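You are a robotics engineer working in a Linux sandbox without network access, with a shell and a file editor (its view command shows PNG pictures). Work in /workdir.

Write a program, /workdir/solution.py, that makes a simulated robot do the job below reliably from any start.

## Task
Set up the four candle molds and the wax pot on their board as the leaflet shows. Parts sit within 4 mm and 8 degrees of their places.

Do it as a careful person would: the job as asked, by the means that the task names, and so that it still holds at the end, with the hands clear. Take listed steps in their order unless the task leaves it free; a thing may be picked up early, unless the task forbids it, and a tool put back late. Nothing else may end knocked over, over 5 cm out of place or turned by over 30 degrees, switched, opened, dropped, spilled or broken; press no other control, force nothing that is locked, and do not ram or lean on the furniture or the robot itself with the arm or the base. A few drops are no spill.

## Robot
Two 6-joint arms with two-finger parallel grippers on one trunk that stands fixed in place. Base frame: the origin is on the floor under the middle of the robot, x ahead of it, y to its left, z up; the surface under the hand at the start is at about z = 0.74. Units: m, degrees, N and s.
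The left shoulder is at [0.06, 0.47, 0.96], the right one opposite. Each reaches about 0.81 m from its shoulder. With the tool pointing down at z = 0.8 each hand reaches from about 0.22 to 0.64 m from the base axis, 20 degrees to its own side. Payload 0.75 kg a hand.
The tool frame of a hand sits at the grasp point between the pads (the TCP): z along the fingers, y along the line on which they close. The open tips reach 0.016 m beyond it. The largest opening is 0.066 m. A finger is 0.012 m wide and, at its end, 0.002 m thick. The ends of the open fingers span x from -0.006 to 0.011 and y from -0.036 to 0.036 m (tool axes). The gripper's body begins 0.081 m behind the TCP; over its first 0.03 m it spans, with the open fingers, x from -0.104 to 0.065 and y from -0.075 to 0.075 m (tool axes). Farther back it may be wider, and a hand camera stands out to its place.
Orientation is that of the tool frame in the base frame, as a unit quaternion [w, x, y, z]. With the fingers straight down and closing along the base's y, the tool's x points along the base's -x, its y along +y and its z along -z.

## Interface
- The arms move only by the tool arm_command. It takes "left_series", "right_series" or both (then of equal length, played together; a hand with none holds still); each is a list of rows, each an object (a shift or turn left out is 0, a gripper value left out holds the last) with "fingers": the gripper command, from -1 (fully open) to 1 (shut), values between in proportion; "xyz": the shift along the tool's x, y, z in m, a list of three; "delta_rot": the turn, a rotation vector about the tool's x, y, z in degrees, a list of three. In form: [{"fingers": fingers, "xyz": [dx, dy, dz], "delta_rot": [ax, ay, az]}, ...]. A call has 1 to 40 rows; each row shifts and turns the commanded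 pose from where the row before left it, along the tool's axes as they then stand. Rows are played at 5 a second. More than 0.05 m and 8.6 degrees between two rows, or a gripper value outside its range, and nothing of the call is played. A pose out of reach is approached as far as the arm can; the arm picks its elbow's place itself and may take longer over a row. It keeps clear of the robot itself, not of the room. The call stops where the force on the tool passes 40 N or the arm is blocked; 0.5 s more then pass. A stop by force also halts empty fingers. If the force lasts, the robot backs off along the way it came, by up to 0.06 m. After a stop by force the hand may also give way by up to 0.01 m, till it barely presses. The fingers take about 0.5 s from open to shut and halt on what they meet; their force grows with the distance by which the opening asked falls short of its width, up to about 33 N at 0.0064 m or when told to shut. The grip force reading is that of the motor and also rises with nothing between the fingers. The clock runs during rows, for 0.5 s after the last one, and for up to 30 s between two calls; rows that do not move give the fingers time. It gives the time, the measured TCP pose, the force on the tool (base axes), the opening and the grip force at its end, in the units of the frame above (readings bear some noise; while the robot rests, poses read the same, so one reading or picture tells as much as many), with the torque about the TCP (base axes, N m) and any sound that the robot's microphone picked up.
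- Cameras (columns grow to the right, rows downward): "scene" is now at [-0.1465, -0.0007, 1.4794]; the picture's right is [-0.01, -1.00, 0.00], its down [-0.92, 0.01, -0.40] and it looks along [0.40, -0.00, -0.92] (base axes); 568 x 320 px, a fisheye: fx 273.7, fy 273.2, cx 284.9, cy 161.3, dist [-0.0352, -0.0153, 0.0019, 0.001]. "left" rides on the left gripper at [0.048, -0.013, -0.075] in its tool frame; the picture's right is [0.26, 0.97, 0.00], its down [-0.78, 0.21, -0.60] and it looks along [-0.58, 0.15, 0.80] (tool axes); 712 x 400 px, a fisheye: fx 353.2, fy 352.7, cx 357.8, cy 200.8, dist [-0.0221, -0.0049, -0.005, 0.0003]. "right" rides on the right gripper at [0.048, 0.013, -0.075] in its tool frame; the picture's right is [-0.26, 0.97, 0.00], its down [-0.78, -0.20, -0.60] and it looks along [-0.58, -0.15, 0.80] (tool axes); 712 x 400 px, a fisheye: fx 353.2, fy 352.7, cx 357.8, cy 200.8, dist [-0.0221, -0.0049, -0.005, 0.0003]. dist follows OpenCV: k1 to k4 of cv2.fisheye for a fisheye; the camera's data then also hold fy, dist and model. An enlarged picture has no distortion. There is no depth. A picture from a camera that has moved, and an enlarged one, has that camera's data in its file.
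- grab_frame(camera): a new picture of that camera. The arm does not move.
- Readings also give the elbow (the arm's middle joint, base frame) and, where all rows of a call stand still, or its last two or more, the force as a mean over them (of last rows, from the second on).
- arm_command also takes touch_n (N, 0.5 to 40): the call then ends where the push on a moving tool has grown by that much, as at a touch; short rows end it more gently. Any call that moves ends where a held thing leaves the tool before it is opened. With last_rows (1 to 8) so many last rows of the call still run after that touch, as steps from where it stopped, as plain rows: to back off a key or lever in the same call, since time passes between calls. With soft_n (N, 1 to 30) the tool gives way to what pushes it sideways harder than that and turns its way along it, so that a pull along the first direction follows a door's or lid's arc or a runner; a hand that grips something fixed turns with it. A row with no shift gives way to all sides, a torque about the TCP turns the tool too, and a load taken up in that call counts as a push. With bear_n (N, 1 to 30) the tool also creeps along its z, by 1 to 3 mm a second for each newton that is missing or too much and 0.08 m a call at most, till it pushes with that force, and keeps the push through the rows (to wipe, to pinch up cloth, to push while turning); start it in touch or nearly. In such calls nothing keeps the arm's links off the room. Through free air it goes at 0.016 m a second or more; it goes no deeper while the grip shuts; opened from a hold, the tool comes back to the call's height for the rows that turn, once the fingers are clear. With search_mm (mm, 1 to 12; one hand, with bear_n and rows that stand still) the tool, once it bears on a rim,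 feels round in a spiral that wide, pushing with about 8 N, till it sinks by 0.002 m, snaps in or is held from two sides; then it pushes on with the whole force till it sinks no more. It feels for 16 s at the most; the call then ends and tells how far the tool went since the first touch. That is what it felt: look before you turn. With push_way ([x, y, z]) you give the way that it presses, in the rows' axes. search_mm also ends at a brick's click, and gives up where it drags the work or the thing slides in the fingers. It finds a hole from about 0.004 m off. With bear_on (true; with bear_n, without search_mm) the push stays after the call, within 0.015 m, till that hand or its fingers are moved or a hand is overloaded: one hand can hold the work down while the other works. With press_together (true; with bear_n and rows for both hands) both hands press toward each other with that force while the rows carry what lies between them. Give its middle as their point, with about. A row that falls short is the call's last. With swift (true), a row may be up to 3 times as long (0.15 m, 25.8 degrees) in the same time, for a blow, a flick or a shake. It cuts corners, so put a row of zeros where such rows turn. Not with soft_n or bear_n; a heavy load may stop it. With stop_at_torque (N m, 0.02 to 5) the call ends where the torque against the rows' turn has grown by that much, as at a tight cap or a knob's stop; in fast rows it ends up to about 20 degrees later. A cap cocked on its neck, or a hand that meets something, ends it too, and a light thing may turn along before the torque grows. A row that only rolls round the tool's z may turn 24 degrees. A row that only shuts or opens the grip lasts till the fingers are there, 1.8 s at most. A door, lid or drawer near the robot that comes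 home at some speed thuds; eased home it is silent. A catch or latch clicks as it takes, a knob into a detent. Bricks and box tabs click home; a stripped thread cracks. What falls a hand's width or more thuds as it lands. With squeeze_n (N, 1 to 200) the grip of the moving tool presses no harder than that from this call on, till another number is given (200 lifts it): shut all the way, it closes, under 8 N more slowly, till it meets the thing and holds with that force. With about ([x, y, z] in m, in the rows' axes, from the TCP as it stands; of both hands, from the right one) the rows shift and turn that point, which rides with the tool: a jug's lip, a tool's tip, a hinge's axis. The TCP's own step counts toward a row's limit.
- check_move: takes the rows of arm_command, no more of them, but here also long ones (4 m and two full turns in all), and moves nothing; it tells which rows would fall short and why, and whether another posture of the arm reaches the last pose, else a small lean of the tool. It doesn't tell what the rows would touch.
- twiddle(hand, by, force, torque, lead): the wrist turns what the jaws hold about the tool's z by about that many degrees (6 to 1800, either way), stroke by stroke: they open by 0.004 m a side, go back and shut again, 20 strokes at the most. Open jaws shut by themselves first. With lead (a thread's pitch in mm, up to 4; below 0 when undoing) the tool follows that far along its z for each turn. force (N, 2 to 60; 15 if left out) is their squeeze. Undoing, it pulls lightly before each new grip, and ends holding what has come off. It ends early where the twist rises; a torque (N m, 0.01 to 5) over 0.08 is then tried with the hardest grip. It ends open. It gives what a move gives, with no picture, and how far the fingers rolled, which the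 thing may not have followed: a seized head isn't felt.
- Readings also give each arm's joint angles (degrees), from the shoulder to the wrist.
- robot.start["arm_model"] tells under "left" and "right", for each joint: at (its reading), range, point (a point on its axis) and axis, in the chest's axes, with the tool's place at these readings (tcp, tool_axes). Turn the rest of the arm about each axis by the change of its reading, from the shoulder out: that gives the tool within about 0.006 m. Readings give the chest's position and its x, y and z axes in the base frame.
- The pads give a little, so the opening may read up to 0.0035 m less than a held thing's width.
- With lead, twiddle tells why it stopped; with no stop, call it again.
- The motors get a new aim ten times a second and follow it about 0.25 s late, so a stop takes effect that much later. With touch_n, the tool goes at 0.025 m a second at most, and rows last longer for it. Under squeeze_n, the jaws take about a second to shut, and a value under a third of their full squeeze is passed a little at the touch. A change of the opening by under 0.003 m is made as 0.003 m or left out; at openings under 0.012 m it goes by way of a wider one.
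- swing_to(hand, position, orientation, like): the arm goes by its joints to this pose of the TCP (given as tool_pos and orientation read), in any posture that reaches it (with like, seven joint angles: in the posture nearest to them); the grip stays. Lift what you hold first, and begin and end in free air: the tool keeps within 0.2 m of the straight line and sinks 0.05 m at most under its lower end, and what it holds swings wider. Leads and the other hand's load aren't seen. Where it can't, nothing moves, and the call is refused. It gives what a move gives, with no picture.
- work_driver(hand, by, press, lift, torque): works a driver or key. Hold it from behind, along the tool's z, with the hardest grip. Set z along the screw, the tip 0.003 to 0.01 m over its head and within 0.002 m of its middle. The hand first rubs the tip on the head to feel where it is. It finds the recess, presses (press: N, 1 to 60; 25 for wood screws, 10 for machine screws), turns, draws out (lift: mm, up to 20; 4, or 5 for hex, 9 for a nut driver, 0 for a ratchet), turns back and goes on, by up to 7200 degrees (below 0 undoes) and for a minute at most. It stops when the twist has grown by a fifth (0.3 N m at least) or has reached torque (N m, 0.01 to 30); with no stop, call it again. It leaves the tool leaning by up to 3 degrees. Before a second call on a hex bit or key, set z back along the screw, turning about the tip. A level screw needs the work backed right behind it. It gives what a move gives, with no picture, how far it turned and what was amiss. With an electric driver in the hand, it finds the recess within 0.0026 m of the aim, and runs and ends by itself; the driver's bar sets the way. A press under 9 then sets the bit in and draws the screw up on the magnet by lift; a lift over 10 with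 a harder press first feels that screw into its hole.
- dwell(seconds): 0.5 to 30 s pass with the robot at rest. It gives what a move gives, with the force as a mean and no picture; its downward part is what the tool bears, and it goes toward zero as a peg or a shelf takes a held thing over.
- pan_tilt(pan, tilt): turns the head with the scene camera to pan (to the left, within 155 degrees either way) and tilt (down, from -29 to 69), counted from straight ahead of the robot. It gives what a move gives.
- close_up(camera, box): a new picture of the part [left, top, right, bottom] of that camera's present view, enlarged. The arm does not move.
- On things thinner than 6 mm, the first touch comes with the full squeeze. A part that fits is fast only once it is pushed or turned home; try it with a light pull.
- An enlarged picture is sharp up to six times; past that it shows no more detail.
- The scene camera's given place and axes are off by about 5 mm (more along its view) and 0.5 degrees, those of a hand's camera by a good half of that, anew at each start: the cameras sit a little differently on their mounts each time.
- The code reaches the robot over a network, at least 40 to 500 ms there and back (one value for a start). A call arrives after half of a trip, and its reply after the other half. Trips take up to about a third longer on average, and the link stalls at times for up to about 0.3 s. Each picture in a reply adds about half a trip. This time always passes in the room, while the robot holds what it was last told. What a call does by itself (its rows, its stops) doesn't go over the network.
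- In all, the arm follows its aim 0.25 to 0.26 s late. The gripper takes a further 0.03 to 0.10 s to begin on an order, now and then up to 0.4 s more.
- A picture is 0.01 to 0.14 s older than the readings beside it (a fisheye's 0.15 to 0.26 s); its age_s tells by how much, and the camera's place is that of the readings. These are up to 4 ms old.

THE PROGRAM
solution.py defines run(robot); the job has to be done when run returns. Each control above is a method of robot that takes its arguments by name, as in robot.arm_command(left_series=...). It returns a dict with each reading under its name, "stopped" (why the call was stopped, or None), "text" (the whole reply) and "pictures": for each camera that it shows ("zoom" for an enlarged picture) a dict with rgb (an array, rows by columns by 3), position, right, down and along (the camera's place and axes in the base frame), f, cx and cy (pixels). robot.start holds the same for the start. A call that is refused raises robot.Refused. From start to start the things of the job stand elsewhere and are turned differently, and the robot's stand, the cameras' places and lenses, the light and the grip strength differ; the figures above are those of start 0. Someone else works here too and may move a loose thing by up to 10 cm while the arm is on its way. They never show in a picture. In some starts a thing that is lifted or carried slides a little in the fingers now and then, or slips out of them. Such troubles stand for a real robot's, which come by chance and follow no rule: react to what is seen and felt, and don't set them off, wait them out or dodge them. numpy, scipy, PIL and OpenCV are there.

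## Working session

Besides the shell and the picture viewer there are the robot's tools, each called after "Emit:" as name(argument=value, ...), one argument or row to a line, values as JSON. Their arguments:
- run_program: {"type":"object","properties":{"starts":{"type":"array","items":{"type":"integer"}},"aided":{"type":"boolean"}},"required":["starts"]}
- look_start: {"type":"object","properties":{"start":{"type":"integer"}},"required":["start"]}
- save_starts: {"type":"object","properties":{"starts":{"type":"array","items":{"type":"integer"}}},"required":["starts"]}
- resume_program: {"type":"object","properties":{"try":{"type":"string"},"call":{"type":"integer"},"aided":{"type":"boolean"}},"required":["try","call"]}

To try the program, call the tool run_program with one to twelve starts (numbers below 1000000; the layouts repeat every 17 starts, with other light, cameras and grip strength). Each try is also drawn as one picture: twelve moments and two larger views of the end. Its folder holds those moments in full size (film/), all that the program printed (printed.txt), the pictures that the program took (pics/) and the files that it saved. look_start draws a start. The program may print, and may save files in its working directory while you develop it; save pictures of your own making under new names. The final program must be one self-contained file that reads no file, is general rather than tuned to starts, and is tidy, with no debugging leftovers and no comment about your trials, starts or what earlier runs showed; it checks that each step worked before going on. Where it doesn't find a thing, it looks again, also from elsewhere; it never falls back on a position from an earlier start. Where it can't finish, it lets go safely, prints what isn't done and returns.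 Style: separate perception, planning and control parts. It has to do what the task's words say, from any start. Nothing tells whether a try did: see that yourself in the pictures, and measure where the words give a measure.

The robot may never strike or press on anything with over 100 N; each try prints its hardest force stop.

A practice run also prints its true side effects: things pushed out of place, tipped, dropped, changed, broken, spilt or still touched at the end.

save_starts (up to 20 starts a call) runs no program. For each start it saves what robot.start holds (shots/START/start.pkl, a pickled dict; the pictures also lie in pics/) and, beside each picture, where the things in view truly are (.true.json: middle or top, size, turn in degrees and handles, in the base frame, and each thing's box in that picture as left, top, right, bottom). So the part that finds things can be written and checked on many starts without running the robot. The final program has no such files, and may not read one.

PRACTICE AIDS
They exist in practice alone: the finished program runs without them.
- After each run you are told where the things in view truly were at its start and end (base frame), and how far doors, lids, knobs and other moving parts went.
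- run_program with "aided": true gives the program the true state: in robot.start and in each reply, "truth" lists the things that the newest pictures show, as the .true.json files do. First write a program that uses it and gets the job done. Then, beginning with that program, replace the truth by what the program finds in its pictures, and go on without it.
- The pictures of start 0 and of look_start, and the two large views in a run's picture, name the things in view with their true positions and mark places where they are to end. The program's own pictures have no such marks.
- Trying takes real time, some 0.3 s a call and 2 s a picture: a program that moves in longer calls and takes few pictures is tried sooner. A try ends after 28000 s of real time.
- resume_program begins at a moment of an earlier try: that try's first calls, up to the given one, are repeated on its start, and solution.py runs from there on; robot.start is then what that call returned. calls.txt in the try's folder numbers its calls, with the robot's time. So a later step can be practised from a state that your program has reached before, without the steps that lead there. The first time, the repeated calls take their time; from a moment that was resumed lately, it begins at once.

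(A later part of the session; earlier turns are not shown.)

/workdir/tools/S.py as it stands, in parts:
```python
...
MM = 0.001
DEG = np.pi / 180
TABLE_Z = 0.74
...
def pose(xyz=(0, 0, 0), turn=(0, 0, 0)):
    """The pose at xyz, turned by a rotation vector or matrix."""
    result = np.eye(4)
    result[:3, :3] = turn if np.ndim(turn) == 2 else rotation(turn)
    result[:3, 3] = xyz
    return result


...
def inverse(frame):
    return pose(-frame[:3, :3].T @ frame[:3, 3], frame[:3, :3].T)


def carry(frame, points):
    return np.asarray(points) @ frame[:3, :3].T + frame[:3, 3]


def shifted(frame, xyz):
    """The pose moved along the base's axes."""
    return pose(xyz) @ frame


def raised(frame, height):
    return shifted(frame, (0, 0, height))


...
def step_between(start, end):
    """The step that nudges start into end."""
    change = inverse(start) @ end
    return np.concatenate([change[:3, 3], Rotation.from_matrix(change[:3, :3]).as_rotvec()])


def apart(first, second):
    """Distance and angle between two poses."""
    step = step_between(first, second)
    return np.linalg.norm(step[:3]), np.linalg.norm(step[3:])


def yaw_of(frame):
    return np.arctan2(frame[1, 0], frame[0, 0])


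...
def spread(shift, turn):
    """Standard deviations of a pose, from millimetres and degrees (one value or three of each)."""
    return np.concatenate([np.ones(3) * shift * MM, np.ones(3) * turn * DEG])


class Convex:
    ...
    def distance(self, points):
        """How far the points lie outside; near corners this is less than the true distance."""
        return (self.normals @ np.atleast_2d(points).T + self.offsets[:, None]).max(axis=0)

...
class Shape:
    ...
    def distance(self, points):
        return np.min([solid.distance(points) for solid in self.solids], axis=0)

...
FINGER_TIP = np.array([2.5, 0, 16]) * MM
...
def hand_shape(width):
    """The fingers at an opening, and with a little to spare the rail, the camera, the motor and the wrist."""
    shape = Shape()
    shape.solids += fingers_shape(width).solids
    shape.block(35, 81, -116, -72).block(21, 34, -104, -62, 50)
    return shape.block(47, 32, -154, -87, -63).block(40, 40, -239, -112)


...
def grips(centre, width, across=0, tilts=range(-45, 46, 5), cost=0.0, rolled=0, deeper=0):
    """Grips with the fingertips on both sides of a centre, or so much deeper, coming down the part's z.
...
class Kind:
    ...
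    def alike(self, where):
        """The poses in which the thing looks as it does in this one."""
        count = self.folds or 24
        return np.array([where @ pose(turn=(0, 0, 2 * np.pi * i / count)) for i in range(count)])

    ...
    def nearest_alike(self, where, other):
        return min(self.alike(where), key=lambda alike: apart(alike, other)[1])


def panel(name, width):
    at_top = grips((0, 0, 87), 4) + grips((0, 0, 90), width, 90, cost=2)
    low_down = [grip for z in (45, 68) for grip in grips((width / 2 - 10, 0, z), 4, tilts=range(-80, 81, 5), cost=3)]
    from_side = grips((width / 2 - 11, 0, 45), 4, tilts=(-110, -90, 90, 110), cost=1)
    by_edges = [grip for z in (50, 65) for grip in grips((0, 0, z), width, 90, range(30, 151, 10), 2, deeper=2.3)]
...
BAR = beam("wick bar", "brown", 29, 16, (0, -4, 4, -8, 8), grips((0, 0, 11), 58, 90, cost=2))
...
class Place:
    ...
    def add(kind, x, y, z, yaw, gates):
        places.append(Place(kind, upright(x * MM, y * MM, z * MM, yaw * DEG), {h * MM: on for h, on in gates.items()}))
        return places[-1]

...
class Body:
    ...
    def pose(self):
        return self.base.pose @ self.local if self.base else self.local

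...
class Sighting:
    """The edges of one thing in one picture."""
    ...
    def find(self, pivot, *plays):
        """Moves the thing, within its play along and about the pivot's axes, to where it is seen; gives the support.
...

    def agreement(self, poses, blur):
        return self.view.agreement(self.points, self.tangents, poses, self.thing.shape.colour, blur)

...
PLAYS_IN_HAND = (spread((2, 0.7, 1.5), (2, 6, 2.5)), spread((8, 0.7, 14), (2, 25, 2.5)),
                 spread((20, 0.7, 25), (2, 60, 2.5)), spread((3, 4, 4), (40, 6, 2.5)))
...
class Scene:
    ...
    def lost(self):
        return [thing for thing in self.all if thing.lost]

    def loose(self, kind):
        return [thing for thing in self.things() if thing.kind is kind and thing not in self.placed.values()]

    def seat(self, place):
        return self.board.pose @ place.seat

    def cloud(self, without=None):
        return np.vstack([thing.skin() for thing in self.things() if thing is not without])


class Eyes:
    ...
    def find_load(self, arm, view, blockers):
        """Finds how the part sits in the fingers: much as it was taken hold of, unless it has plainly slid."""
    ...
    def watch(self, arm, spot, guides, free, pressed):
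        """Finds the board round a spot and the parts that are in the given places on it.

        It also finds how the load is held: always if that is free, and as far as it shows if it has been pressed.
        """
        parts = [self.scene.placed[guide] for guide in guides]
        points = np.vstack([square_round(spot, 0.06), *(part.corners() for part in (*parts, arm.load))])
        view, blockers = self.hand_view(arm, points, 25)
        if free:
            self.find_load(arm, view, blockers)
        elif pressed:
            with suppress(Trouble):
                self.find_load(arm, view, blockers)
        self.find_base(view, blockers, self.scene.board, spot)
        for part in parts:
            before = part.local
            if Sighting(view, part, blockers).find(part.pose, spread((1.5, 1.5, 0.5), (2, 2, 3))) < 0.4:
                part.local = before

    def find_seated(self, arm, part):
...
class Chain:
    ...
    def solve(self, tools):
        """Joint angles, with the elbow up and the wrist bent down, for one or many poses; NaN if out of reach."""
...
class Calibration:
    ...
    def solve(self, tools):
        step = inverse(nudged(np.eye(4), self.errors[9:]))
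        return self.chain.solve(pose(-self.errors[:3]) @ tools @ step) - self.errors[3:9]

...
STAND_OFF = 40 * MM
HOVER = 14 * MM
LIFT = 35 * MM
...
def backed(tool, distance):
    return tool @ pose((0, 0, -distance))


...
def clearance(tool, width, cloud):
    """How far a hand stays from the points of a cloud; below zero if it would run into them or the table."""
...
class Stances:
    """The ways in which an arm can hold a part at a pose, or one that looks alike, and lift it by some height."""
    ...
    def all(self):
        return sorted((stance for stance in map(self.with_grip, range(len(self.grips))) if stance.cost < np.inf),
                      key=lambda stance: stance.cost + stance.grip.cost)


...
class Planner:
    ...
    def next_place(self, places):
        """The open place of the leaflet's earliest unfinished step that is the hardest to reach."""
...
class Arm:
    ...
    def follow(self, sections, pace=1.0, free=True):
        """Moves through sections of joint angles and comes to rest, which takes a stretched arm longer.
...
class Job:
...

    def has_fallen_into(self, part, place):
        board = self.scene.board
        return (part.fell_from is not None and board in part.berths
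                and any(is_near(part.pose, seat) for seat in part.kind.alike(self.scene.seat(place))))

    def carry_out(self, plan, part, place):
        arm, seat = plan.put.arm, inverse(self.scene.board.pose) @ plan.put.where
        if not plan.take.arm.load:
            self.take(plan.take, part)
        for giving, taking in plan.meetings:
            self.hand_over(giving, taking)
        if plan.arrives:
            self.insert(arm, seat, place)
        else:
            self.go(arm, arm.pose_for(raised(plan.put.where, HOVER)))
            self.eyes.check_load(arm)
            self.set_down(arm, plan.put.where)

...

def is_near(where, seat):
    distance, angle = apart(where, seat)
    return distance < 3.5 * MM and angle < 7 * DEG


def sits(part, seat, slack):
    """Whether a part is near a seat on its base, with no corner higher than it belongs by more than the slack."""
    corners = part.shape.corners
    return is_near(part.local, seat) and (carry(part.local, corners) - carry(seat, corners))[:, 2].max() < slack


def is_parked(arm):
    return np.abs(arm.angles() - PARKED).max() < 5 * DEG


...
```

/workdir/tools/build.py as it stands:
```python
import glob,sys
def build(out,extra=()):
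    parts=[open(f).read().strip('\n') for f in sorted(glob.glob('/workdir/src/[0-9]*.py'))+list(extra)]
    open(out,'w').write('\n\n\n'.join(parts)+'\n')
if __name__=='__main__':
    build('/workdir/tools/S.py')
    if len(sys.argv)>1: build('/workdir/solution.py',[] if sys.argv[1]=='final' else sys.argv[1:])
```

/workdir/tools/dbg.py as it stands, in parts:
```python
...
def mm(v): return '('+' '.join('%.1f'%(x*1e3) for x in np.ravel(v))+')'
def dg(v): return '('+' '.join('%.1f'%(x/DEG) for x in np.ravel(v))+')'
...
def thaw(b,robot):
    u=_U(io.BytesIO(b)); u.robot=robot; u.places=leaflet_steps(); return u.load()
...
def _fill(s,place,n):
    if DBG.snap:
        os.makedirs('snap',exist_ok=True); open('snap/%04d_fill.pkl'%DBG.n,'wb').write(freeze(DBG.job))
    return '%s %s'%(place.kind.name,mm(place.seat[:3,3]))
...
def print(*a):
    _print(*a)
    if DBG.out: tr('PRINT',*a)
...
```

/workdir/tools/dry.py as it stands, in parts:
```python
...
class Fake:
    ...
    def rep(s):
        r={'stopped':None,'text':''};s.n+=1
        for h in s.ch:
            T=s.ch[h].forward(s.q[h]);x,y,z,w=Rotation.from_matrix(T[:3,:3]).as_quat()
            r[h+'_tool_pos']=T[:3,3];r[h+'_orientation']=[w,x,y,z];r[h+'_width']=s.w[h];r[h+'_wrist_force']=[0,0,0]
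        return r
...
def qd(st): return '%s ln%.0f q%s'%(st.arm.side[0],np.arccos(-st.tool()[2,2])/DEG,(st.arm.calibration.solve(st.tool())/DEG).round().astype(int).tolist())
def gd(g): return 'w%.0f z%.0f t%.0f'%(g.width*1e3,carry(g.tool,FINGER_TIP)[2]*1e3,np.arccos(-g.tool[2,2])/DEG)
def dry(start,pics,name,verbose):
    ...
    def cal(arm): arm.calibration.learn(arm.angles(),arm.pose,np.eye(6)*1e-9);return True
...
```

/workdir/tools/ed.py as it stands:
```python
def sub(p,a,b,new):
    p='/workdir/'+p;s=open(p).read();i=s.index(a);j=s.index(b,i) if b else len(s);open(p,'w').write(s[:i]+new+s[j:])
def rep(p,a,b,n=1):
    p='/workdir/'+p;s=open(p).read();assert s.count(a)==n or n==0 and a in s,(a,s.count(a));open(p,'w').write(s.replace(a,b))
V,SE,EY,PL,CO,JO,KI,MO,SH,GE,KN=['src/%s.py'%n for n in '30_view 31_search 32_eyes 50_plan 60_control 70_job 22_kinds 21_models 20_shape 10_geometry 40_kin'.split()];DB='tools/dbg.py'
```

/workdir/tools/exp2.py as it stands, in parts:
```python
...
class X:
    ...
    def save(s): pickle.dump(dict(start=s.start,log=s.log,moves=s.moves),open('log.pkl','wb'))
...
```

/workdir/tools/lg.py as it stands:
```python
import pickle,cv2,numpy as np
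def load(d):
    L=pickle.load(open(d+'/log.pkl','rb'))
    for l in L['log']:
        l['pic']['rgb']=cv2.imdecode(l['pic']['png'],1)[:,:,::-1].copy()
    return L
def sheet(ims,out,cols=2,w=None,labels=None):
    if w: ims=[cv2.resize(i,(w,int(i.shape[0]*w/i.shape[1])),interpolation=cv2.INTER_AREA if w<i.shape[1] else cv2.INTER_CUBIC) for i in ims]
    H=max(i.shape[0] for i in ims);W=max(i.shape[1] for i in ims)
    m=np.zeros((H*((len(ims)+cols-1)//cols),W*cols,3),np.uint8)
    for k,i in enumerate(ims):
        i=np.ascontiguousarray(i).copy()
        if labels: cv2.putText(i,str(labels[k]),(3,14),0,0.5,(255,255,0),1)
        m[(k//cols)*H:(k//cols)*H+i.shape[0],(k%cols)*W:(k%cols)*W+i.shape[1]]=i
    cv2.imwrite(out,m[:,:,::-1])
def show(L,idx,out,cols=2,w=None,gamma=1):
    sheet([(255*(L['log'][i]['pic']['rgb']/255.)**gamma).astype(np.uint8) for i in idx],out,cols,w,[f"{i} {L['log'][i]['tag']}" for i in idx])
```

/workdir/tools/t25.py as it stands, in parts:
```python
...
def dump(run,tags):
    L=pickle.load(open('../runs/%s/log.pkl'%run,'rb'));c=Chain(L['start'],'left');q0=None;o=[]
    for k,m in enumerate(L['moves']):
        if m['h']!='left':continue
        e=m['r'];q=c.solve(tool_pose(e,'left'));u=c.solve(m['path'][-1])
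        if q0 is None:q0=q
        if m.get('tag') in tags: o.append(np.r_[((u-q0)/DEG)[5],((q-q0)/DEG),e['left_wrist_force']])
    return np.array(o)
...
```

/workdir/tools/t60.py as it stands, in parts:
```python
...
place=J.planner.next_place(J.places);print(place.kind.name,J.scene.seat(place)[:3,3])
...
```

```bash
cd /workdir/tools; cat > e2.py <<'E'
from ed import *
rep(EY,'''            with suppress(Trouble):
                self.find_load(arm, view, blockers)
''','''            Sighting(view, arm.load, blockers).follow(arm.pose @ pose(FINGER_TIP), PLAYS_IN_HAND[0])
''')
rep(EY,'''            before = part.local
            if Sighting(view, part, blockers).find(part.pose, spread((1.5, 1.5, 0.5), (2, 2, 3))) < 0.4:
                part.local = before
''','''            Sighting(view, part, blockers).follow(part.pose, spread((1.5, 1.5, 0.5), (2, 2, 3)))
''')
rep(V,'''    def agreement(self, poses, blur):
''','''    def follow(self, pivot, play):
        """Moves the thing within its play to where it is seen, unless too little of it shows."""
        before = self.thing.local
        if self.find(pivot, play) < 0.4:
            self.thing.local = before

    def agreement(self, poses, blur):
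''')
rep(KI,'''        return min(self.alike(where), key=lambda alike: apart(alike, other)[1])
''','''        return min(self.alike(where), key=lambda alike: apart(alike, other)[1])

    def is_near(self, where, seat):
        """Whether a pose is within the task's tolerance of a seat, with a little to spare."""
        step = step_between(self.nearest_alike(seat, where), where) * (1, 1, 1, 1, 1, bool(self.folds))
        return np.linalg.norm(step[:3]) < 3.5 * MM and np.linalg.norm(step[3:]) < 7 * DEG
''')
sub(JO,'def is_near(','def is_parked','''def sits(part, seat, slack):
    """Whether a part is near a seat on its base, with no corner higher than it belongs by more than the slack."""
    rise = carry(part.local, part.shape.corners)[:, 2] - carry(seat, part.shape.corners)[:, 2]
    return part.kind.is_near(part.local, seat) and rise.max() < slack


''')
sub(JO,'    def has_fallen_into','    def carry_out','''    def has_fallen_into(self, part, place):
        return (part.fell_from is not None and self.scene.board in part.berths
                and part.kind.is_near(part.pose, self.scene.seat(place)))

''')
E
python3 e2.py && python3 build.py dbg.py; export OMP_NUM_THREADS=1 OPENBLAS_NUM_THREADS=1; cat > dryall.py <<'E'
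import dry,pickle,sys,glob
from ba import load
NEW=(1,2,10,13,14,15,16)
for st in map(int,sys.argv[2:]):
    if st in NEW:
        start,pics=pickle.load(open('../runs/030_start%d/dry.pkl'%st,'rb'))
    else:
        L=load('../runs/013_start%d'%st);start,pics=L['start'],[l['pic'] for l in L['log'][:4]]
    J=dry.dry(start,pics,st,int(sys.argv[1]));print('  lost',[t.kind.name for t in J.scene.lost()],flush=True)
E
ls -d ../runs/013*; (python3 dryall.py 0 1 2 10 13 14 15 16 > /tmp/d1.txt 2>&1 &) ; (python3 dryall.py 0 17 20 21 22 23 24 25 26 28 29 > /tmp/d2.txt 2>&1 &); sleep 240; cat /tmp/d1.txt /tmp/d2.txt | cut -c1-150
```

```text
../runs/013_start17
../runs/013_start19
../runs/013_start20
../runs/013_start21
../runs/013_start22
../runs/013_start23
../runs/013_start24
../runs/013_start25
../runs/013_start26
../runs/013_start28
../runs/013_start29
../runs/013_start32
1
  > All parts are in place.
  calls 310 time 902 cpu 41
  lost []
2
  bridge         l ln15 l63 e 43 c 2.9 | l ln15 l31 e 83 c 4.9 w16 g2.6  4.9s
  wick bar       r ln30 l43 e 89 c 1.5 | r ln34 l64 e 36 c 7.3 cant4 w58 g2.0  0.5s
  > All parts are in place.
  calls 304 time 888 cpu 48
  lost []
10
  > All parts are in place.
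  calls 310 time 874 cpu 39
  lost []
13
  > All parts are in place.
  calls 298 time 823 cpu 43
  lost []
17
  votive mold    r ln45 l59 e 56 c 3.9 | r ln45 l65 e 43 c 9.6 w45 g0.0  0.1s
  wick bar       r ln35 l43 e 93 c 2.0 | r ln35 l65 e 34 c 7.6 w16 g0.0  0.5s
  > All parts are in place.
  calls 310 time 880 cpu 41
  lost []
20
  > All parts are in place.
  calls 305 time 884 cpu 44
  lost []
21
  wide panel     l ln55 l34 e118 c10.7 | r ln15 l54 e 44 c 1.0 w4 g0.0 AIR
        l ln34 q[35, 29, 76, 34, 83, 79] w4 z45 t55 -> r ln36 q[64, 29, 70, -8, 46, 19] w4 z87 t15 8.3s
  wide panel     l ln10 l32 e 86 c 0.2 | r ln 0 l50 e 51 c 0.0 w4 g0.0 AIR
        l ln62 q[27, 34, 83, 60, 87, 53] w4 z87 t10 -> r ln39 q[69, 29, 77, -27, 43, 34] w4 z45 t110
        r ln97 q[37, 53, 73, 93, 98, 31] w4 z45 t110 -> l ln47 q[74, 12, 104, -54, 40, 49] w4 z45 t110
        l ln72 q[26, 38, 84, 68, 91, 43] w4 z45 t110 -> r ln40 q[71, 31, 71, -33, 50, 35] w4 z87 t0 4.3s
  narrow panel   l ln10 l49 e 54 c 0.2 | r ln15 l50 e 53 c 1.1 w4 g0.0 AIR
        l ln46 q[71, 40, 62, -41, 50, 35] w4 z87 t10 -> r ln60 q[23, 33, 87, 60, 82, 37] w4 z45 t110
        r ln35 q[59, 38, 60, 12, 48, -17] w4 z45 t110 -> l ln105 q[22, 46, 103, 100, 101, 34] w4 z45 t110
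        l ln49 q[37, 43, 57, 50, 76, -58] w4 z45 t110 -> r ln55 q[32, 30, 84, 62, 63, 109] w4 z87 t15 12.3s
  narrow panel   l ln60 l39 e112 c10.3 | r ln10 l44 e 63 c 0.2 w4 g0.0 AIR
        l ln39 q[34, 30, 77, 39, 84, 76] w4 z45 t60 -> r ln31 q[63, 33, 61, -5, 55, 17] w4 z87 t10 5.0s
  collar         l ln 0 l41 e 83 c 0.0 | l ln 0 l60 e 47 c 0.0 w25 g0.0 TABLE 0.5s
  bridge         l ln10 l36 e 96 c 0.2 | l ln10 l63 e 42 c 0.3 w16 g0.0 TABLE 8.1s
  long wick pin  l ln50 l41 e 91 c 4.1 | r ln25 l41 e 64 c 1.5 w14 g0.0 AIR
        l ln46 q[49, 50, 43, 44, 70, 131] w4 z70 t50 -> r ln36 q[34, 18, 88, 38, 70, 123] w14 z106 t25 23.2s
  votive mold    r ln45 l46 e 84 c 4.1 | r ln45 l69 e 36 c 7.3 w45 g0.0  0.1s
  votive mold    r ln35 l53 e 66 c 2.1 | r ln35 l64 e 41 c 9.1 w45 g0.0  1.2s
  wick bar       r ln 0 l40 e 88 c 0.0 | r ln 0 l56 e 56 c 0.0 w16 g0.0 TABLE 5.7s
  wick bar       l ln35 l63 e 49 c 2.4 | l ln35 l66 e 33 c 8.3 w16 g0.0  0.4s
  wick bar       r ln40 l37 e109 c 3.0 | r ln40 l67 e 33 c 9.9 cant4 w16 g0.0  1.0s
  wax pot        r ln 5 l10 e131 c 0.2 | r ln 5 l44 e 70 c 0.0 w55 g0.0 TABLE 0.5s
  > All parts are in place.
  calls 480 time 1560 cpu 127
  lost []
```

```bash
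sleep 330; cat /tmp/d1.txt /tmp/d2.txt | grep -v "^        " | cut -c1-130 | tail -n +8 | grep -v "c [0-9]\.[0-9] |.*c [0-9]\.[0-9] .*g[0-9.]*  "
```

```text
  > All parts are in place.
  calls 304 time 888 cpu 48
  lost []
10
  > All parts are in place.
  calls 310 time 874 cpu 39
  lost []
13
  > All parts are in place.
  calls 298 time 823 cpu 43
  lost []
14
  bridge         l ln27 l61 e 50 c 1.3 | l ln27 l50 e 73 c 1.2 w20 g6.0 TABLE 19.1s
  wick bar       r ln10 l59 e 50 c 0.2 | r ln10 l56 e 57 c 0.2 w16 g0.0 TABLE 11.2s
  > All parts are in place.
  calls 326 time 942 cpu 74
  lost []
15
  votive mold    r ln15 l51 e 63 c 0.4 | r ln15 l60 e 43 c 0.4 w45 g0.0 TABLE 0.2s
  votive mold    r ln15 l56 e 53 c 0.4 | r ln15 l60 e 43 c 0.4 w45 g0.0 TABLE 1.1s
  wick bar       r ln 5 l62 e 44 c 0.1 | r ln 5 l55 e 57 c 0.0 w16 g0.0 TABLE 5.3s
  no plan wick bar
  > Setback: no wick bar is to be seen that a hand can bring to its place.
  > Setback: recover.
  > Setback: recover.
  > Setback: recover.
  > Setback: recover.
  > Setback: recover.
  > Setback: recover.
  > Setback: recover.
  > Giving up: too many setbacks.
  > Not in place: 1 x wick bar, 1 x wax pot
  calls 328 time 970 cpu 63
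  lost []
16
  > All parts are in place.
  calls 300 time 828 cpu 42
  lost []
17
  > All parts are in place.
  calls 310 time 880 cpu 41
  lost []
20
  > All parts are in place.
  calls 305 time 884 cpu 44
  lost []
21
  wide panel     l ln55 l34 e118 c10.7 | r ln15 l54 e 44 c 1.0 w4 g0.0 AIR
  wide panel     l ln10 l32 e 86 c 0.2 | r ln 0 l50 e 51 c 0.0 w4 g0.0 AIR
  narrow panel   l ln10 l49 e 54 c 0.2 | r ln15 l50 e 53 c 1.1 w4 g0.0 AIR
  narrow panel   l ln60 l39 e112 c10.3 | r ln10 l44 e 63 c 0.2 w4 g0.0 AIR
  collar         l ln 0 l41 e 83 c 0.0 | l ln 0 l60 e 47 c 0.0 w25 g0.0 TABLE 0.5s
  bridge         l ln10 l36 e 96 c 0.2 | l ln10 l63 e 42 c 0.3 w16 g0.0 TABLE 8.1s
  long wick pin  l ln50 l41 e 91 c 4.1 | r ln25 l41 e 64 c 1.5 w14 g0.0 AIR
  wick bar       r ln 0 l40 e 88 c 0.0 | r ln 0 l56 e 56 c 0.0 w16 g0.0 TABLE 5.7s
  wax pot        r ln 5 l10 e131 c 0.2 | r ln 5 l44 e 70 c 0.0 w55 g0.0 TABLE 0.5s
  > All parts are in place.
  calls 480 time 1560 cpu 127
  lost []
22
  > All parts are in place.
  calls 294 time 816 cpu 39
  lost []
23
  votive mold    r ln10 l60 e 43 c 0.2 | r ln10 l47 e 69 c 0.2 w45 g0.0 TABLE 0.2s
  votive mold    r ln 0 l28 e105 c 0.0 | r ln 0 l55 e 53 c 0.0 w45 g0.0 TABLE 1.2s
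  wick bar       r ln35 l49 e 78 c 3.1 | r ln35 l68 e 29 c10.6 cant4 w16 g0.0  0.6s
  wick bar       r ln25 l67 e 37 c 1.9 | r ln25 l63 e 45 c 1.2 w16 g0.0 TABLE 3.5s
  wick bar       r ln 0 l51 e 66 c 0.0 | r ln 0 l57 e 53 c 0.0 w16 g0.0 TABLE 9.9s
  > All parts are in place.
  calls 348 time 1045 cpu 46
  lost []
24
  narrow panel   l ln35 l23 e110 c 5.9 | l ln35 l55 e 48 c15.7 w4 g0.0  11.6s
  > All parts are in place.
  calls 312 time 958 cpu 61
  lost []
25
  > All parts are in place.
  calls 306 time 882 cpu 49
  lost []
26
  > All parts are in place.
  calls 303 time 852 cpu 47
  lost []
28
  wide panel     l ln20 l32 e 88 c 0.6 | r ln25 l56 e 43 c 3.4 w59 g2.0 AIR
  wide panel     l ln35 l54 e 59 c 2.5 | r ln35 l64 e 32 c 5.5 w4 g0.0 AIR
  narrow panel   l ln40 l56 e 59 c 3.6 | r ln30 l49 e 59 c 9.2 w4 g0.0 AIR
  narrow panel   l ln55 l27 e138 c 9.9 | r ln20 l52 e 50 c 2.8 w4 g0.0 AIR
  bridge         l ln10 l20 e130 c 1.2 | l ln10 l52 e 64 c 0.2 w16 g0.0 TABLE 13.8s
  bridge         r ln40 l62 e 54 c 3.1 | r ln41 l65 e 27 c19.3 cant8 w16 g0.0  13.8s
  long wick pin  l ln50 l39 e 94 c 4.1 | r ln30 l46 e 56 c 3.2 w14 g0.0 AIR
  wick bar       r ln 0 l52 e 63 c 0.0 | r ln 0 l55 e 57 c 0.0 w16 g0.0 TABLE 5.2s
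  wick bar       r ln 5 l42 e 85 c 0.0 | r ln 5 l52 e 63 c 0.0 w16 g0.0 TABLE 4.6s
  wax pot        r ln 0 l25 e105 c 0.0 | r ln 0 l39 e 79 c 0.0 w55 g0.0 TABLE 0.9s
  > All parts are in place.
  calls 455 time 1479 cpu 122
  lost []
```

```bash
cd /workdir/tools; export OMP_NUM_THREADS=1 OPENBLAS_NUM_THREADS=1; cat t60.py; cat > t69.py <<'E'
import dry,pickle,sys
from S import *
np.set_printoptions(precision=3,suppress=True,linewidth=200)
start,pics=pickle.load(open('../runs/030_start15/dry.pkl','rb'))
J=dry.dry(start,pics,15,0)
print('board',J.scene.board.pose[:3,3],yaw_of(J.scene.board.pose)/DEG)
for t in J.scene.all: print(t.kind.name,t.pose[:3,3],round(yaw_of(t.pose)/DEG),t in J.scene.placed.values())
part=J.scene.loose(BAR)[0];place=J.planner.next_place(J.places);cloud=J.scene.cloud(without=part)
print('seat',J.scene.seat(place)[:3,3])
for arm in J.arms:
    T=Stances(arm,BAR,BAR.grips,part.pose,LIFT,cloud);P=Stances(arm,BAR,BAR.grips,J.scene.seat(place),max(place.gates)+HOVER,cloud,0,BAR.cants)
    print(arm.side,'takes reach',np.isfinite(T.bounds).sum(),'clear',len(T.all()),'puts',np.isfinite(P.bounds).sum(),len(P.all()))
    for s in T.all()[:6]: print('   ',dry.qd(s),dry.gd(s.grip),s.cost)
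pickle.dump((part.pose,cloud,J.scene.seat(place)),open('/tmp/bar15.pkl','wb'))
E
python3 t69.py 2>&1 | tail -42; cat /tmp/d2.txt | tail -4
```

```text
from rp import *
from builtins import print
R=Run(sys.argv[1]);f=R.d+'/snap/%04d_fill.pkl'%int(sys.argv[2])
J=thaw(open(f,'rb').read(),R);DBG.job=J;DBG.out=sys.stdout
place=J.planner.next_place(J.places);print(place.kind.name,J.scene.seat(place)[:3,3])
for part in J.planner.parts_for(place,J.places):
    kind=part.kind;cloud=J.scene.cloud(without=part);print(part.pose[:3,3],yaw_of(part.pose)/DEG)
    grips=kind.grips
    takes=[Stances(arm,kind,grips,part.pose,LIFT,cloud) for arm in J.arms]
    blind=[blind_cost(kind,g) for g in grips]
    puts=[Stances(arm,kind,grips,J.scene.seat(place),max(place.gates)+HOVER,cloud,blind,kind.cants) for arm in J.arms]
    for s in takes+puts: print(s.arm.side,np.isfinite(s.bounds).sum(),len(s.all()),[sdesc(x) for x in s.all()[:2]])
    print(same_grip(takes,puts)[0],len(J.planner.free_poses(kind,cloud)),J.planner.by_table(kind,takes,puts,cloud)[0])
    for w in J.planner.free_poses(kind,cloud):
        there=[Stances(arm,kind,grips,w,LIFT,cloud) for arm in J.arms]
        print(w[:2,3],yaw_of(w)/DEG,round(same_grip(takes,there)[0],1),round(same_grip(there,puts)[0],1))
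  votive mold    r ln15 l51 e 63 c 0.4 | r ln15 l60 e 43 c 0.4 w45 g0.0 TABLE 0.2s
  votive mold    r ln15 l56 e 53 c 0.4 | r ln15 l60 e 43 c 0.4 w45 g0.0 TABLE 1.4s
  wick bar       r ln 5 l62 e 44 c 0.1 | r ln 5 l55 e 57 c 0.0 w16 g0.0 TABLE 5.2s
  wick bar       l ln35 l68 e 38 c 3.9 | l ln35 l44 e 76 c 7.4 w16 g0.0  0.1s
  no plan wick bar
  > Setback: no wick bar is to be seen that a hand can bring to its place.
  > Setback: recover.
  > Setback: recover.
  > Setback: recover.
  > Setback: recover.
  > Setback: recover.
  > Setback: recover.
  > Setback: recover.
  > Giving up: too many setbacks.
  > Not in place: 1 x wick bar, 1 x wax pot
  calls 328 time 970 cpu 64
board [0.543 0.113 0.74 ] -89.93214852659895
board [0.543 0.113 0.74 ] -90 False
leaflet [0.733 0.049 0.74 ] 9 False
rack [0.533 0.449 0.74 ] 3 False
pin block [0.404 0.438 0.74 ] 11 False
wax pot [ 0.404 -0.254  0.739] -88 False
floor seal [0.542 0.263 0.768] -90 True
collar [0.542 0.263 0.838] -180 True
bridge [0.542 0.263 0.848] -90 True
short wick pin [0.543 0.175 0.752] 75 True
short wick pin [0.543 0.039 0.752] -150 True
short wick pin [0.543 0.107 0.752] 150 True
wick bar [0.543 0.107 0.794] -180 True
wick bar [0.543 0.039 0.794] -180 True
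wick bar [ 0.641 -0.055  0.74 ] 132 False
votive mold [0.543 0.039 0.748] -135 True
votive mold [0.543 0.107 0.748] -45 True
votive mold [0.543 0.175 0.748] 60 True
narrow panel [0.542 0.291 0.748] 0 True
narrow panel [0.543 0.236 0.748] 0 True
wide panel [0.515 0.263 0.748] -90 True
wide panel [0.57  0.263 0.748] -90 True
long wick pin [0.542 0.263 0.774] -105 True
seat [0.543 0.175 0.794]
left takes reach 0 clear 0 puts 358 198
right takes reach 14 clear 0 puts 0 0
29
  > All parts are in place.
  calls 306 time 899 cpu 37
  lost []
```

```bash
cd /workdir/tools; export OMP_NUM_THREADS=1 OPENBLAS_NUM_THREADS=1; cat > t70.py <<'E'
import dry,pickle,sys
from S import *
np.set_printoptions(precision=3,suppress=True,linewidth=200)
start,pics=pickle.load(open('../runs/030_start15/dry.pkl','rb'))
print(start['arm_model']['right']['range'])
J=Job(dry.Fake(start,pics));P,cloud,seat=pickle.load(open('/tmp/bar15.pkl','rb'));arm=J.arms[1]
T=Stances(arm,BAR,BAR.grips,P,LIFT,cloud)
for i,j in zip(*np.nonzero(np.isfinite(T.costs))):
    g=BAR.grips[i];tool=T.poses[j]@g.tool
    hand=hand_shape(round(g.opening,3));pts=carry(inverse(tool),cloud);d=hand.distance(pts)
    print(i,j,dry.gd(g),'q',(arm.calibration.solve(tool)/DEG).round(),'cost %.1f'%T.costs[i,j],'gaps %.1f %.1f %.1f'%tuple(1e3*x for x in (clearance(tool,g.opening,cloud),clearance(tool,g.width,cloud),clearance(backed(tool,STAND_OFF),g.opening,cloud)-6*MM)),cloud[d.argmin()],'low %.1f'%((carry(tool,hand.corners)[:,2].min()-TABLE_Z)*1e3))
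print('askew')
for i,g in enumerate(BAR.grips):
    if abs(g.width-0.0195)<1e-5:
        for p in T.poses[::5]:
            tool=p@g.tool;q=[arm.calibration.solve(t)/DEG for t in (tool,raised(tool,LIFT),backed(tool,STAND_OFF))]
            if np.isfinite(q).all() and abs(q[0][5])<165 and q[0][1]<72: print(i,dry.gd(g),*[x.round() for x in q],'gap %.1f'%(1e3*clearance(tool,g.opening,cloud)))
E
python3 t70.py 2>&1 | head -60
```

```text
[[-175.0, 175.0], [-104.0, 70.0], [0.0, 0.0], [2.0, 178.0], [-175.0, 175.0], [-105.0, 126.0], [-175.0, 175.0]]
115 1 w58 z11 t40 q [ 34.  66.  45.  11.  30. -16.] cost 5.9 gaps -2.1 -0.3 4.3 [ 0.593 -0.04   0.768] low 7.9
134 0 w58 z11 t40 q [ 34.  66.  45.  11.  30. -16.] cost 5.9 gaps -2.1 -0.3 4.3 [ 0.593 -0.04   0.768] low 7.9
156 0 w20 z10 t37 q [ 38.  69.  39. -13.  36. -83.] cost 4.8 gaps -1000.0 -3.4 0.6 [ 0.593 -0.08   0.768] low -2.2
161 0 w20 z10 t37 q [ 37.  69.  39. -12.  36.  96.] cost 4.7 gaps -1000.0 -0.6 1.7 [ 0.593 -0.08   0.768] low -2.2
224 1 w20 z10 t37 q [ 37.  69.  39. -12.  36.  96.] cost 4.7 gaps -1000.0 -0.6 1.7 [ 0.593 -0.08   0.768] low -2.2
233 1 w20 z10 t37 q [ 38.  69.  39. -13.  36. -83.] cost 4.8 gaps -1000.0 -3.4 0.6 [ 0.593 -0.08   0.768] low -2.2
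308 1 w20 z10 t37 q [ 39.  68.  40. -14.  36.  99.] cost 4.5 gaps -1000.0 -6.3 -3.6 [ 0.593 -0.067  0.765] low -2.2
309 1 w20 z10 t36 q [35. 69. 39.  7. 37. 79.] cost 4.4 gaps -1000.0 -2.2 0.5 [ 0.593 -0.07   0.768] low -1.6
316 1 w20 z10 t36 q [  36.   68.   39.    6.   37. -100.] cost 4.3 gaps -1000.0 -5.7 0.5 [ 0.593 -0.067  0.765] low -1.6
317 1 w20 z10 t37 q [ 39.  69.  40. -14.  36. -81.] cost 4.6 gaps -1000.0 -6.3 -3.6 [ 0.593 -0.067  0.765] low -2.2
323 0 w20 z10 t36 q [  36.   68.   39.    6.   37. -100.] cost 4.3 gaps -1000.0 -5.7 0.5 [ 0.593 -0.067  0.765] low -1.6
324 0 w20 z10 t37 q [ 39.  69.  40. -14.  36. -81.] cost 4.6 gaps -1000.0 -6.3 -3.6 [ 0.593 -0.067  0.765] low -2.2
329 0 w20 z10 t37 q [ 39.  68.  40. -14.  36.  99.] cost 4.5 gaps -1000.0 -6.3 -3.6 [ 0.593 -0.067  0.765] low -2.2
330 0 w20 z10 t36 q [35. 69. 39.  7. 37. 79.] cost 4.4 gaps -1000.0 -2.2 0.5 [ 0.593 -0.07   0.768] low -1.6
askew
155 w20 z10 t36 [  34.   69.   38.    8.   38. -102.] [  34.   65.   38.    7.   41. -102.] [  34.   58.   53.    9.   33. -104.] gap -1000.0
156 w20 z10 t37 [ 38.  69.  39. -13.  36. -83.] [ 38.  65.  40. -12.  39. -84.] [ 38.  58.  54. -15.  32. -80.] gap -1000.0
157 w20 z10 t41 [ 41.  72.  35. -30.  42. -67.] [ 41.  68.  36. -29.  44. -69.] [ 43.  61.  51. -35.  38. -61.] gap -1000.0
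160 w20 z10 t41 [ 41.  71.  35. -30.  41. 113.] [ 41.  67.  37. -29.  43. 111.] [ 42.  60.  52. -35.  37. 119.] gap -1000.0
161 w20 z10 t37 [ 37.  69.  39. -12.  36.  96.] [ 37.  65.  40. -11.  39.  95.] [ 38.  58.  54. -14.  32.  99.] gap -1000.0
162 w20 z10 t36 [34. 69. 37.  8. 38. 77.] [34. 66. 38.  7. 41. 78.] [33. 59. 53.  9. 33. 75.] gap -1000.0
239 w20 z10 t36 [  33.   70.   35.    9.   39. -104.] [  33.   66.   36.    8.   42. -104.] [  32.   59.   52.   10.   34. -106.] gap -1000.0
240 w20 z10 t37 [ 36.  69.  38. -11.  37. -86.] [ 36.  66.  39. -10.  40. -87.] [ 37.  58.  54. -13.  32. -83.] gap -1000.0
241 w20 z10 t41 [ 40.  72.  34. -29.  41. -69.] [ 40.  68.  36. -28.  43. -71.] [ 41.  61.  51. -34.  37. -63.] gap -1000.0
244 w20 z10 t41 [ 39.  71.  35. -29.  41. 111.] [ 39.  67.  36. -28.  43. 109.] [ 41.  60.  52. -33.  37. 117.] gap -1000.0
245 w20 z10 t37 [ 36.  69.  38. -11.  37.  93.] [ 36.  65.  39. -10.  40.  93.] [ 36.  58.  54. -12.  32.  96.] gap -1000.0
246 w20 z10 t36 [32. 71. 35.  9. 39. 75.] [32. 67. 36.  9. 42. 76.] [32. 59. 51. 11. 34. 73.] gap -1000.0
322 w20 z10 t37 [  32.   72.   33.   23.   44. -115.] [  32.   68.   34.   22.   46. -114.] [  31.   60.   50.   26.   39. -120.] gap -1000.0
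323 w20 z10 t36 [  36.   68.   39.    6.   37. -100.] [  36.   65.   40.    6.   40. -100.] [  36.   58.   54.    7.   32. -101.] gap -1000.0
324 w20 z10 t37 [ 39.  69.  40. -14.  36. -81.] [ 39.  65.  40. -13.  39. -82.] [ 40.  58.  55. -17.  32. -77.] gap -1000.0
325 w20 z10 t41 [ 43.  72.  35. -31.  42. -65.] [ 43.  68.  36. -30.  45. -67.] [ 44.  61.  51. -36.  39. -59.] gap -1000.0
328 w20 z10 t41 [ 43.  71.  36. -31.  42. 115.] [ 43.  67.  37. -30.  44. 113.] [ 44.  60.  51. -35.  38. 121.] gap -1000.0
329 w20 z10 t37 [ 39.  68.  40. -14.  36.  99.] [ 39.  64.  41. -13.  39.  98.] [ 40.  58.  55. -16.  32. 102.] gap -1000.0
330 w20 z10 t36 [35. 69. 39.  7. 37. 79.] [35. 65. 40.  6. 40. 80.] [35. 58. 54.  8. 33. 78.] gap -1000.0
```

```bash
cd /workdir/tools; export OMP_NUM_THREADS=1 OPENBLAS_NUM_THREADS=1; cat > t71.py <<'E'
from rp import *
from builtins import print
E=[]
for d in sorted(glob.glob('/workdir/runs/02[3-9]*')+glob.glob('/workdir/runs/032*')):
    fs=sorted(glob.glob(d+'/snap/*_fill.pkl'))
    if not fs: continue
    class R: Refused=RuntimeError
    try: J=thaw(open(fs[0],'rb').read(),R)
    except Exception as e: print(d,e);continue
    for a in J.arms: E.append(a.calibration.errors)
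    print(d[14:],*[mm(a.calibration.errors[:3])+dg(a.calibration.errors[3:9]) for a in J.arms])
np.save('/tmp/cal.npy',np.array(E))
E
python3 t71.py
```

```text
023_start17 (0.4 -0.6 1.0)(-1.0 -0.1 0.3 2.4 -0.7 -4.6) (4.5 2.2 2.5)(1.3 0.6 -0.3 -4.0 0.3 2.0)
023_start39 (-5.6 13.3 -2.3)(-1.1 -0.2 -0.5 3.5 -0.8 -1.1) (4.0 14.2 2.3)(0.6 0.6 -0.0 -2.9 1.0 0.8)
023_start42 (4.3 -4.0 3.8)(0.6 0.3 0.5 -2.9 0.7 -2.6) (10.0 -1.3 0.5)(0.8 0.1 -0.0 -1.5 1.3 -0.8)
023_start43 (-6.1 4.3 0.3)(0.2 -0.1 0.3 -0.0 0.7 0.6) (-15.6 3.4 4.2)(-0.2 0.6 0.2 0.1 -2.0 1.2)
025_start21 (-2.7 3.3 2.3)(0.5 0.6 -0.6 -1.0 2.5 -0.2) (-9.0 -0.6 -0.4)(-1.2 -0.3 0.3 3.5 0.1 3.0)
025_start28 (-8.0 0.9 -4.8)(1.6 -0.4 0.1 -5.1 -1.7 -2.4) (-1.1 2.4 1.0)(-0.3 0.3 -0.3 1.0 0.5 -7.3)
027_start36 (0.6 -1.5 1.0)(-0.0 0.0 0.3 -0.7 0.1 0.1) (-2.3 -0.9 1.1)(-0.3 0.2 -0.1 1.4 -1.2 3.7)
027_start37 (8.0 -7.5 0.1)(0.0 -0.4 0.8 -2.8 -0.0 2.8) (24.4 -3.8 0.9)(0.1 0.1 -0.1 1.2 2.8 -6.1)
027_start38 (13.6 -9.0 0.7)(0.9 0.1 -0.0 -1.2 2.4 0.2) (1.0 -12.5 -1.1)(-1.5 -0.3 0.1 3.5 0.1 2.9)
027_start40 (-2.7 -0.9 0.9)(0.3 0.1 0.1 -1.7 0.3 -0.7) (-1.6 -0.5 2.2)(-0.5 -0.0 0.4 2.1 -0.5 -0.0)
027_start41 (12.1 8.7 -3.0)(-0.9 -0.3 -0.7 5.2 3.5 -0.1) (-6.0 7.3 2.6)(0.5 0.5 -0.1 -4.0 -0.2 -0.2)
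027_start49 (-9.6 -1.0 -1.0)(-0.1 -0.0 -0.2 0.1 -1.7 1.1) (8.4 -4.2 5.1)(-0.5 0.4 0.3 2.2 1.7 -1.6)
029_start36 (0.7 -2.0 1.4)(-0.1 0.1 0.2 -0.7 0.2 0.1) (-3.6 -0.8 0.2)(-0.4 0.2 -0.3 1.4 -1.2 3.7)
029_start38 (14.2 -9.2 1.7)(0.8 0.2 -0.2 -1.0 2.5 0.0) (2.2 -13.0 -1.8)(-1.4 -0.4 0.2 3.5 0.2 3.0)
029_start40 (-3.3 -1.0 3.5)(0.2 0.7 -0.5 -1.6 0.6 -0.6) (-2.1 -0.4 2.1)(-0.6 0.1 0.2 2.1 -0.4 -0.1)
029_start49 (-8.8 -1.3 -1.1)(-0.1 -0.1 -0.2 0.0 -1.6 1.1) (7.6 -3.0 1.7)(-0.7 0.2 -0.2 2.1 2.2 -1.6)
032_start17 (0.9 -0.6 -0.0)(-0.9 -0.3 0.4 2.3 -0.7 -4.6) (4.6 0.8 4.0)(1.4 1.0 -0.7 -4.1 0.4 2.2)
032_start34 (4.6 5.7 0.6)(-0.9 -0.2 0.5 2.4 -0.8 -4.7) (4.6 9.7 2.3)(1.1 0.7 -0.3 -4.1 0.3 2.2)
032_start68 (-6.1 6.6 1.4)(-0.8 -0.1 0.4 2.4 -0.8 -4.8) (-3.5 8.8 3.1)(1.3 0.5 0.0 -4.0 0.2 2.5)
```

```bash
cd /workdir/tools; export OMP_NUM_THREADS=1 OPENBLAS_NUM_THREADS=1; python3 - <<'E'
import json,glob
for f in glob.glob('/workdir/shots/15/pics/*scene*.true.json'):
    d=json.load(open(f));d=d if isinstance(d,list) else d.get('things',d)
    for t in d: print(t['name'],t['centre'],t.get('yaw'))
E
grep -n -A12 "532.*fill wick" ../runs/031_start49/trace.txt | cut -c1-170 | head -20
```

```text
mold board [0.533, 0.114, 0.757] -90.0
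floor seal [0.431, 0.183, 0.748] 146.0
side panel [0.522, 0.514, 0.794] 3.0
side panel [0.525, 0.472, 0.794] 3.0
side panel [0.527, 0.43, 0.794] 3.0
side panel [0.529, 0.388, 0.794] 3.0
clamp collar [0.488, 0.616, 0.752] -110.0
long bridge [0.746, 0.375, 0.749] -156.0
long wick pin [0.395, 0.44, 0.801] -79.0
votive mold [0.407, -0.35, 0.765] 7.0
short wick pin [0.45, -0.137, 0.78] 107.0
wick bar [0.577, -0.211, 0.749] -87.0
votive mold [0.552, -0.285, 0.765] 177.0
short wick pin [0.431, 0.364, 0.78] -96.0
wick bar [0.632, -0.054, 0.749] -48.0
votive mold [0.574, -0.137, 0.765] -3.0
1: 532 1200.1 fill wick bar (-62.0 0.0 54.0)
2- 532 1200.1   take r lean36 c4.9 w18 q[34 66 45  7 32 77]
3- 533 1211.2     set_fingers 32.0 -> 30.4 g0.1 F[1 0 0]
4- 536 1226.5     FIND_PART r | wick b 0.99/185 @(170.4 97.4 -0.3)(-0.0 0.1 -138.6) ERR (2.4 -0.6 -0.3) yaw -0.6 tilt 0.1/0 0.2s 
5- 538 1230.0     settle n2 off(0.0 -1.0 -1.6) 0.1 F[-1 -1 -1]
6- 541 1236.6     settle n2 off(0.7 0.0 0.1) 0.3 F[0 1 0]
7- 542 1237.7     set_fingers 0.0 -> 20.0 g19.9 F[1 2 0]
8- 544 1240.3     CHECK_LOAD r L1.00/173 dh(0.3 0.0 -0.1)(0.1 -0.1 0.4) @(171.1 96.0 33.6)(0.0 0.3 -138.2) ERR (2.1 0.0 -0.4) yaw -0.2 tilt 0.3/0 0.3s 
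9- 546 1249.8   CHECK_LOAD r L0.99/172 dh(0.0 -0.0 0.0)(-0.0 -0.1 -0.0) @(117.0 -154.0 15.2)(0.2 -0.0 -60.5) ERR (-1.0 -1.0 0.2) yaw -0.5 tilt 0.2/0 0.3s 
10- 546 1249.8   set_down r lean36 c0.0 w18 q[44 56 66 40 55 -8]
11- 548 1253.7     lower n2 to 0.0 off(0.2 2.3 0.7) @(116.1 -154.1 0.4)(0.3 0.2 -60.6) F[1 0 2] 
12- 549 1254.7     set_fingers 32.0 -> 31.2 g0.0 F[2 0 4]
13- 550 1257.0 fill wick bar (-62.0 0.0 54.0)
```

```bash
cd /workdir/tools; export OMP_NUM_THREADS=1 OPENBLAS_NUM_THREADS=1; cat > t72.py <<'E'
import dry,pickle,sys
import S
from S import *
start,pics=pickle.load(open('../runs/030_start15/dry.pkl','rb'))
J=Job(dry.Fake(start,pics));P,cloud,seat=pickle.load(open('/tmp/bar15.pkl','rb'));arm=J.arms[1]
cloud=cloud[np.linalg.norm(cloud-P[:3,3],axis=1)<0.35]
E=np.load('/tmp/cal.npy')[:16].copy();E[:,:3]=0
sets={'now':BAR.grips}
sh=[g for r in (-12,0,12) for g in grips((0,0,14),58,90,range(-45,46,5),6,r)]
ak=[g for x,r in itertools.product((0,-16,16,-22,22),(-42,-36,36,42)) for g in grips((x,0,13),19.5,0,range(-30,31,10),abs(r)/3,r,1.5)]
sets['+shallow ends']=BAR.grips+sh;sets['+askew13']=BAR.grips+ak
for name,G in sets.items():
    row=[]
    for dx in (-9,-4,1,6,11):
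        ok=0
        for e in E:
            arm.calibration.errors=e
            T=Stances(arm,BAR,G,shifted(P,(dx*MM,0.001,0)),LIFT,cloud+(dx*MM,0.001,0));ok+=bool(T.all())
        row.append(ok)
    print(name,row,flush=True)
E
python3 t72.py
```

```text
now [0, 0, 0, 0, 0]
+shallow ends [16, 16, 13, 0, 0]
+askew13 [16, 16, 4, 4, 5]
```

```bash
cd /workdir/tools; export OMP_NUM_THREADS=1 OPENBLAS_NUM_THREADS=1; python3 - <<'E'
s=open('t72.py').read()
a=s.index("sets={");b=s.index("for name,G")
s=s[:a]+'''def ask(z,xs,rs): return [g for x,r in itertools.product(xs,rs) for g in grips((x,0,z),19.5,0,range(-30,31,10),abs(r)/3,r,1.5)]
sets={'ends14':grips((0,0,14),58,90),'ends roll8':[g for r in (-8,8) for g in grips((0,0,11),58,90,range(-45,46,5),6,r)],
'ask12':ask(12,(0,-16,16),(-36,-28,28,36)),'ask12 20':ask(12,(0,-20,20),(-36,-28,28,36)),'ask12.5 +42':ask(12.5,(0,-18,18),(-42,-36,-28,28,36,42))}
'''+s[b:]
open('t72.py','w').write(s)
E
python3 t72.py
```

```text
ends14 [16, 9, 0, 0, 0]
ends roll8 [0, 0, 0, 0, 0]
ask12 [16, 12, 0, 0, 0]
ask12 20 [16, 15, 0, 0, 0]
ask12.5 +42 [16, 16, 0, 0, 0]
```

```bash
cd /workdir/tools; python3 - <<'E'
import json,glob,numpy as np
R=[]
for s in range(17):
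  seen=set()
  for f in glob.glob('/workdir/shots/%d/pics/*.true.json'%s):
    d=json.load(open(f));d=d if isinstance(d,list) else d.get('things',d)
    for t in d:
        c=np.array(t['centre'][:2]);k=(t['name'],tuple(c))
        if k in seen: continue
        seen.add(k);R.append((min(np.linalg.norm(c-(0.06,y)) for y in (0.47,-0.47)),s,t['name'],c))
R.sort(key=lambda r:-r[0])
for r in R[:22]: print('%.3f'%r[0],*r[1:])
print(len(R))
E
```

```text
0.707 15 wick bar [ 0.632 -0.054]
0.693 6 short wick pin [0.652 0.109]
0.693 15 long bridge [0.746 0.375]
0.692 4 mold board [ 0.604 -0.043]
0.691 13 short wick pin [0.639 0.092]
0.680 11 mold board [0.563 0.012]
0.668 5 short wick pin [0.556 0.023]
0.664 7 votive mold [ 0.723 -0.442]
0.636 7 mold board [ 0.562 -0.08 ]
0.635 12 mold board [ 0.537 -0.051]
0.629 7 short wick pin [ 0.657 -0.272]
0.625 14 long bridge [0.61  0.173]
0.624 14 mold board [0.482 0.01 ]
0.622 10 short wick pin [ 0.564 -0.106]
0.619 9 short wick pin [0.55  0.092]
0.618 1 mold board [ 0.503 -0.039]
0.618 0 mold board [0.508 0.045]
0.617 6 votive mold [ 0.653 -0.299]
0.612 15 votive mold [ 0.574 -0.137]
0.608 13 votive mold [ 0.667 -0.428]
0.607 3 mold board [0.487 0.039]
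0.606 6 mold board [0.54 0.1 ]
272
```

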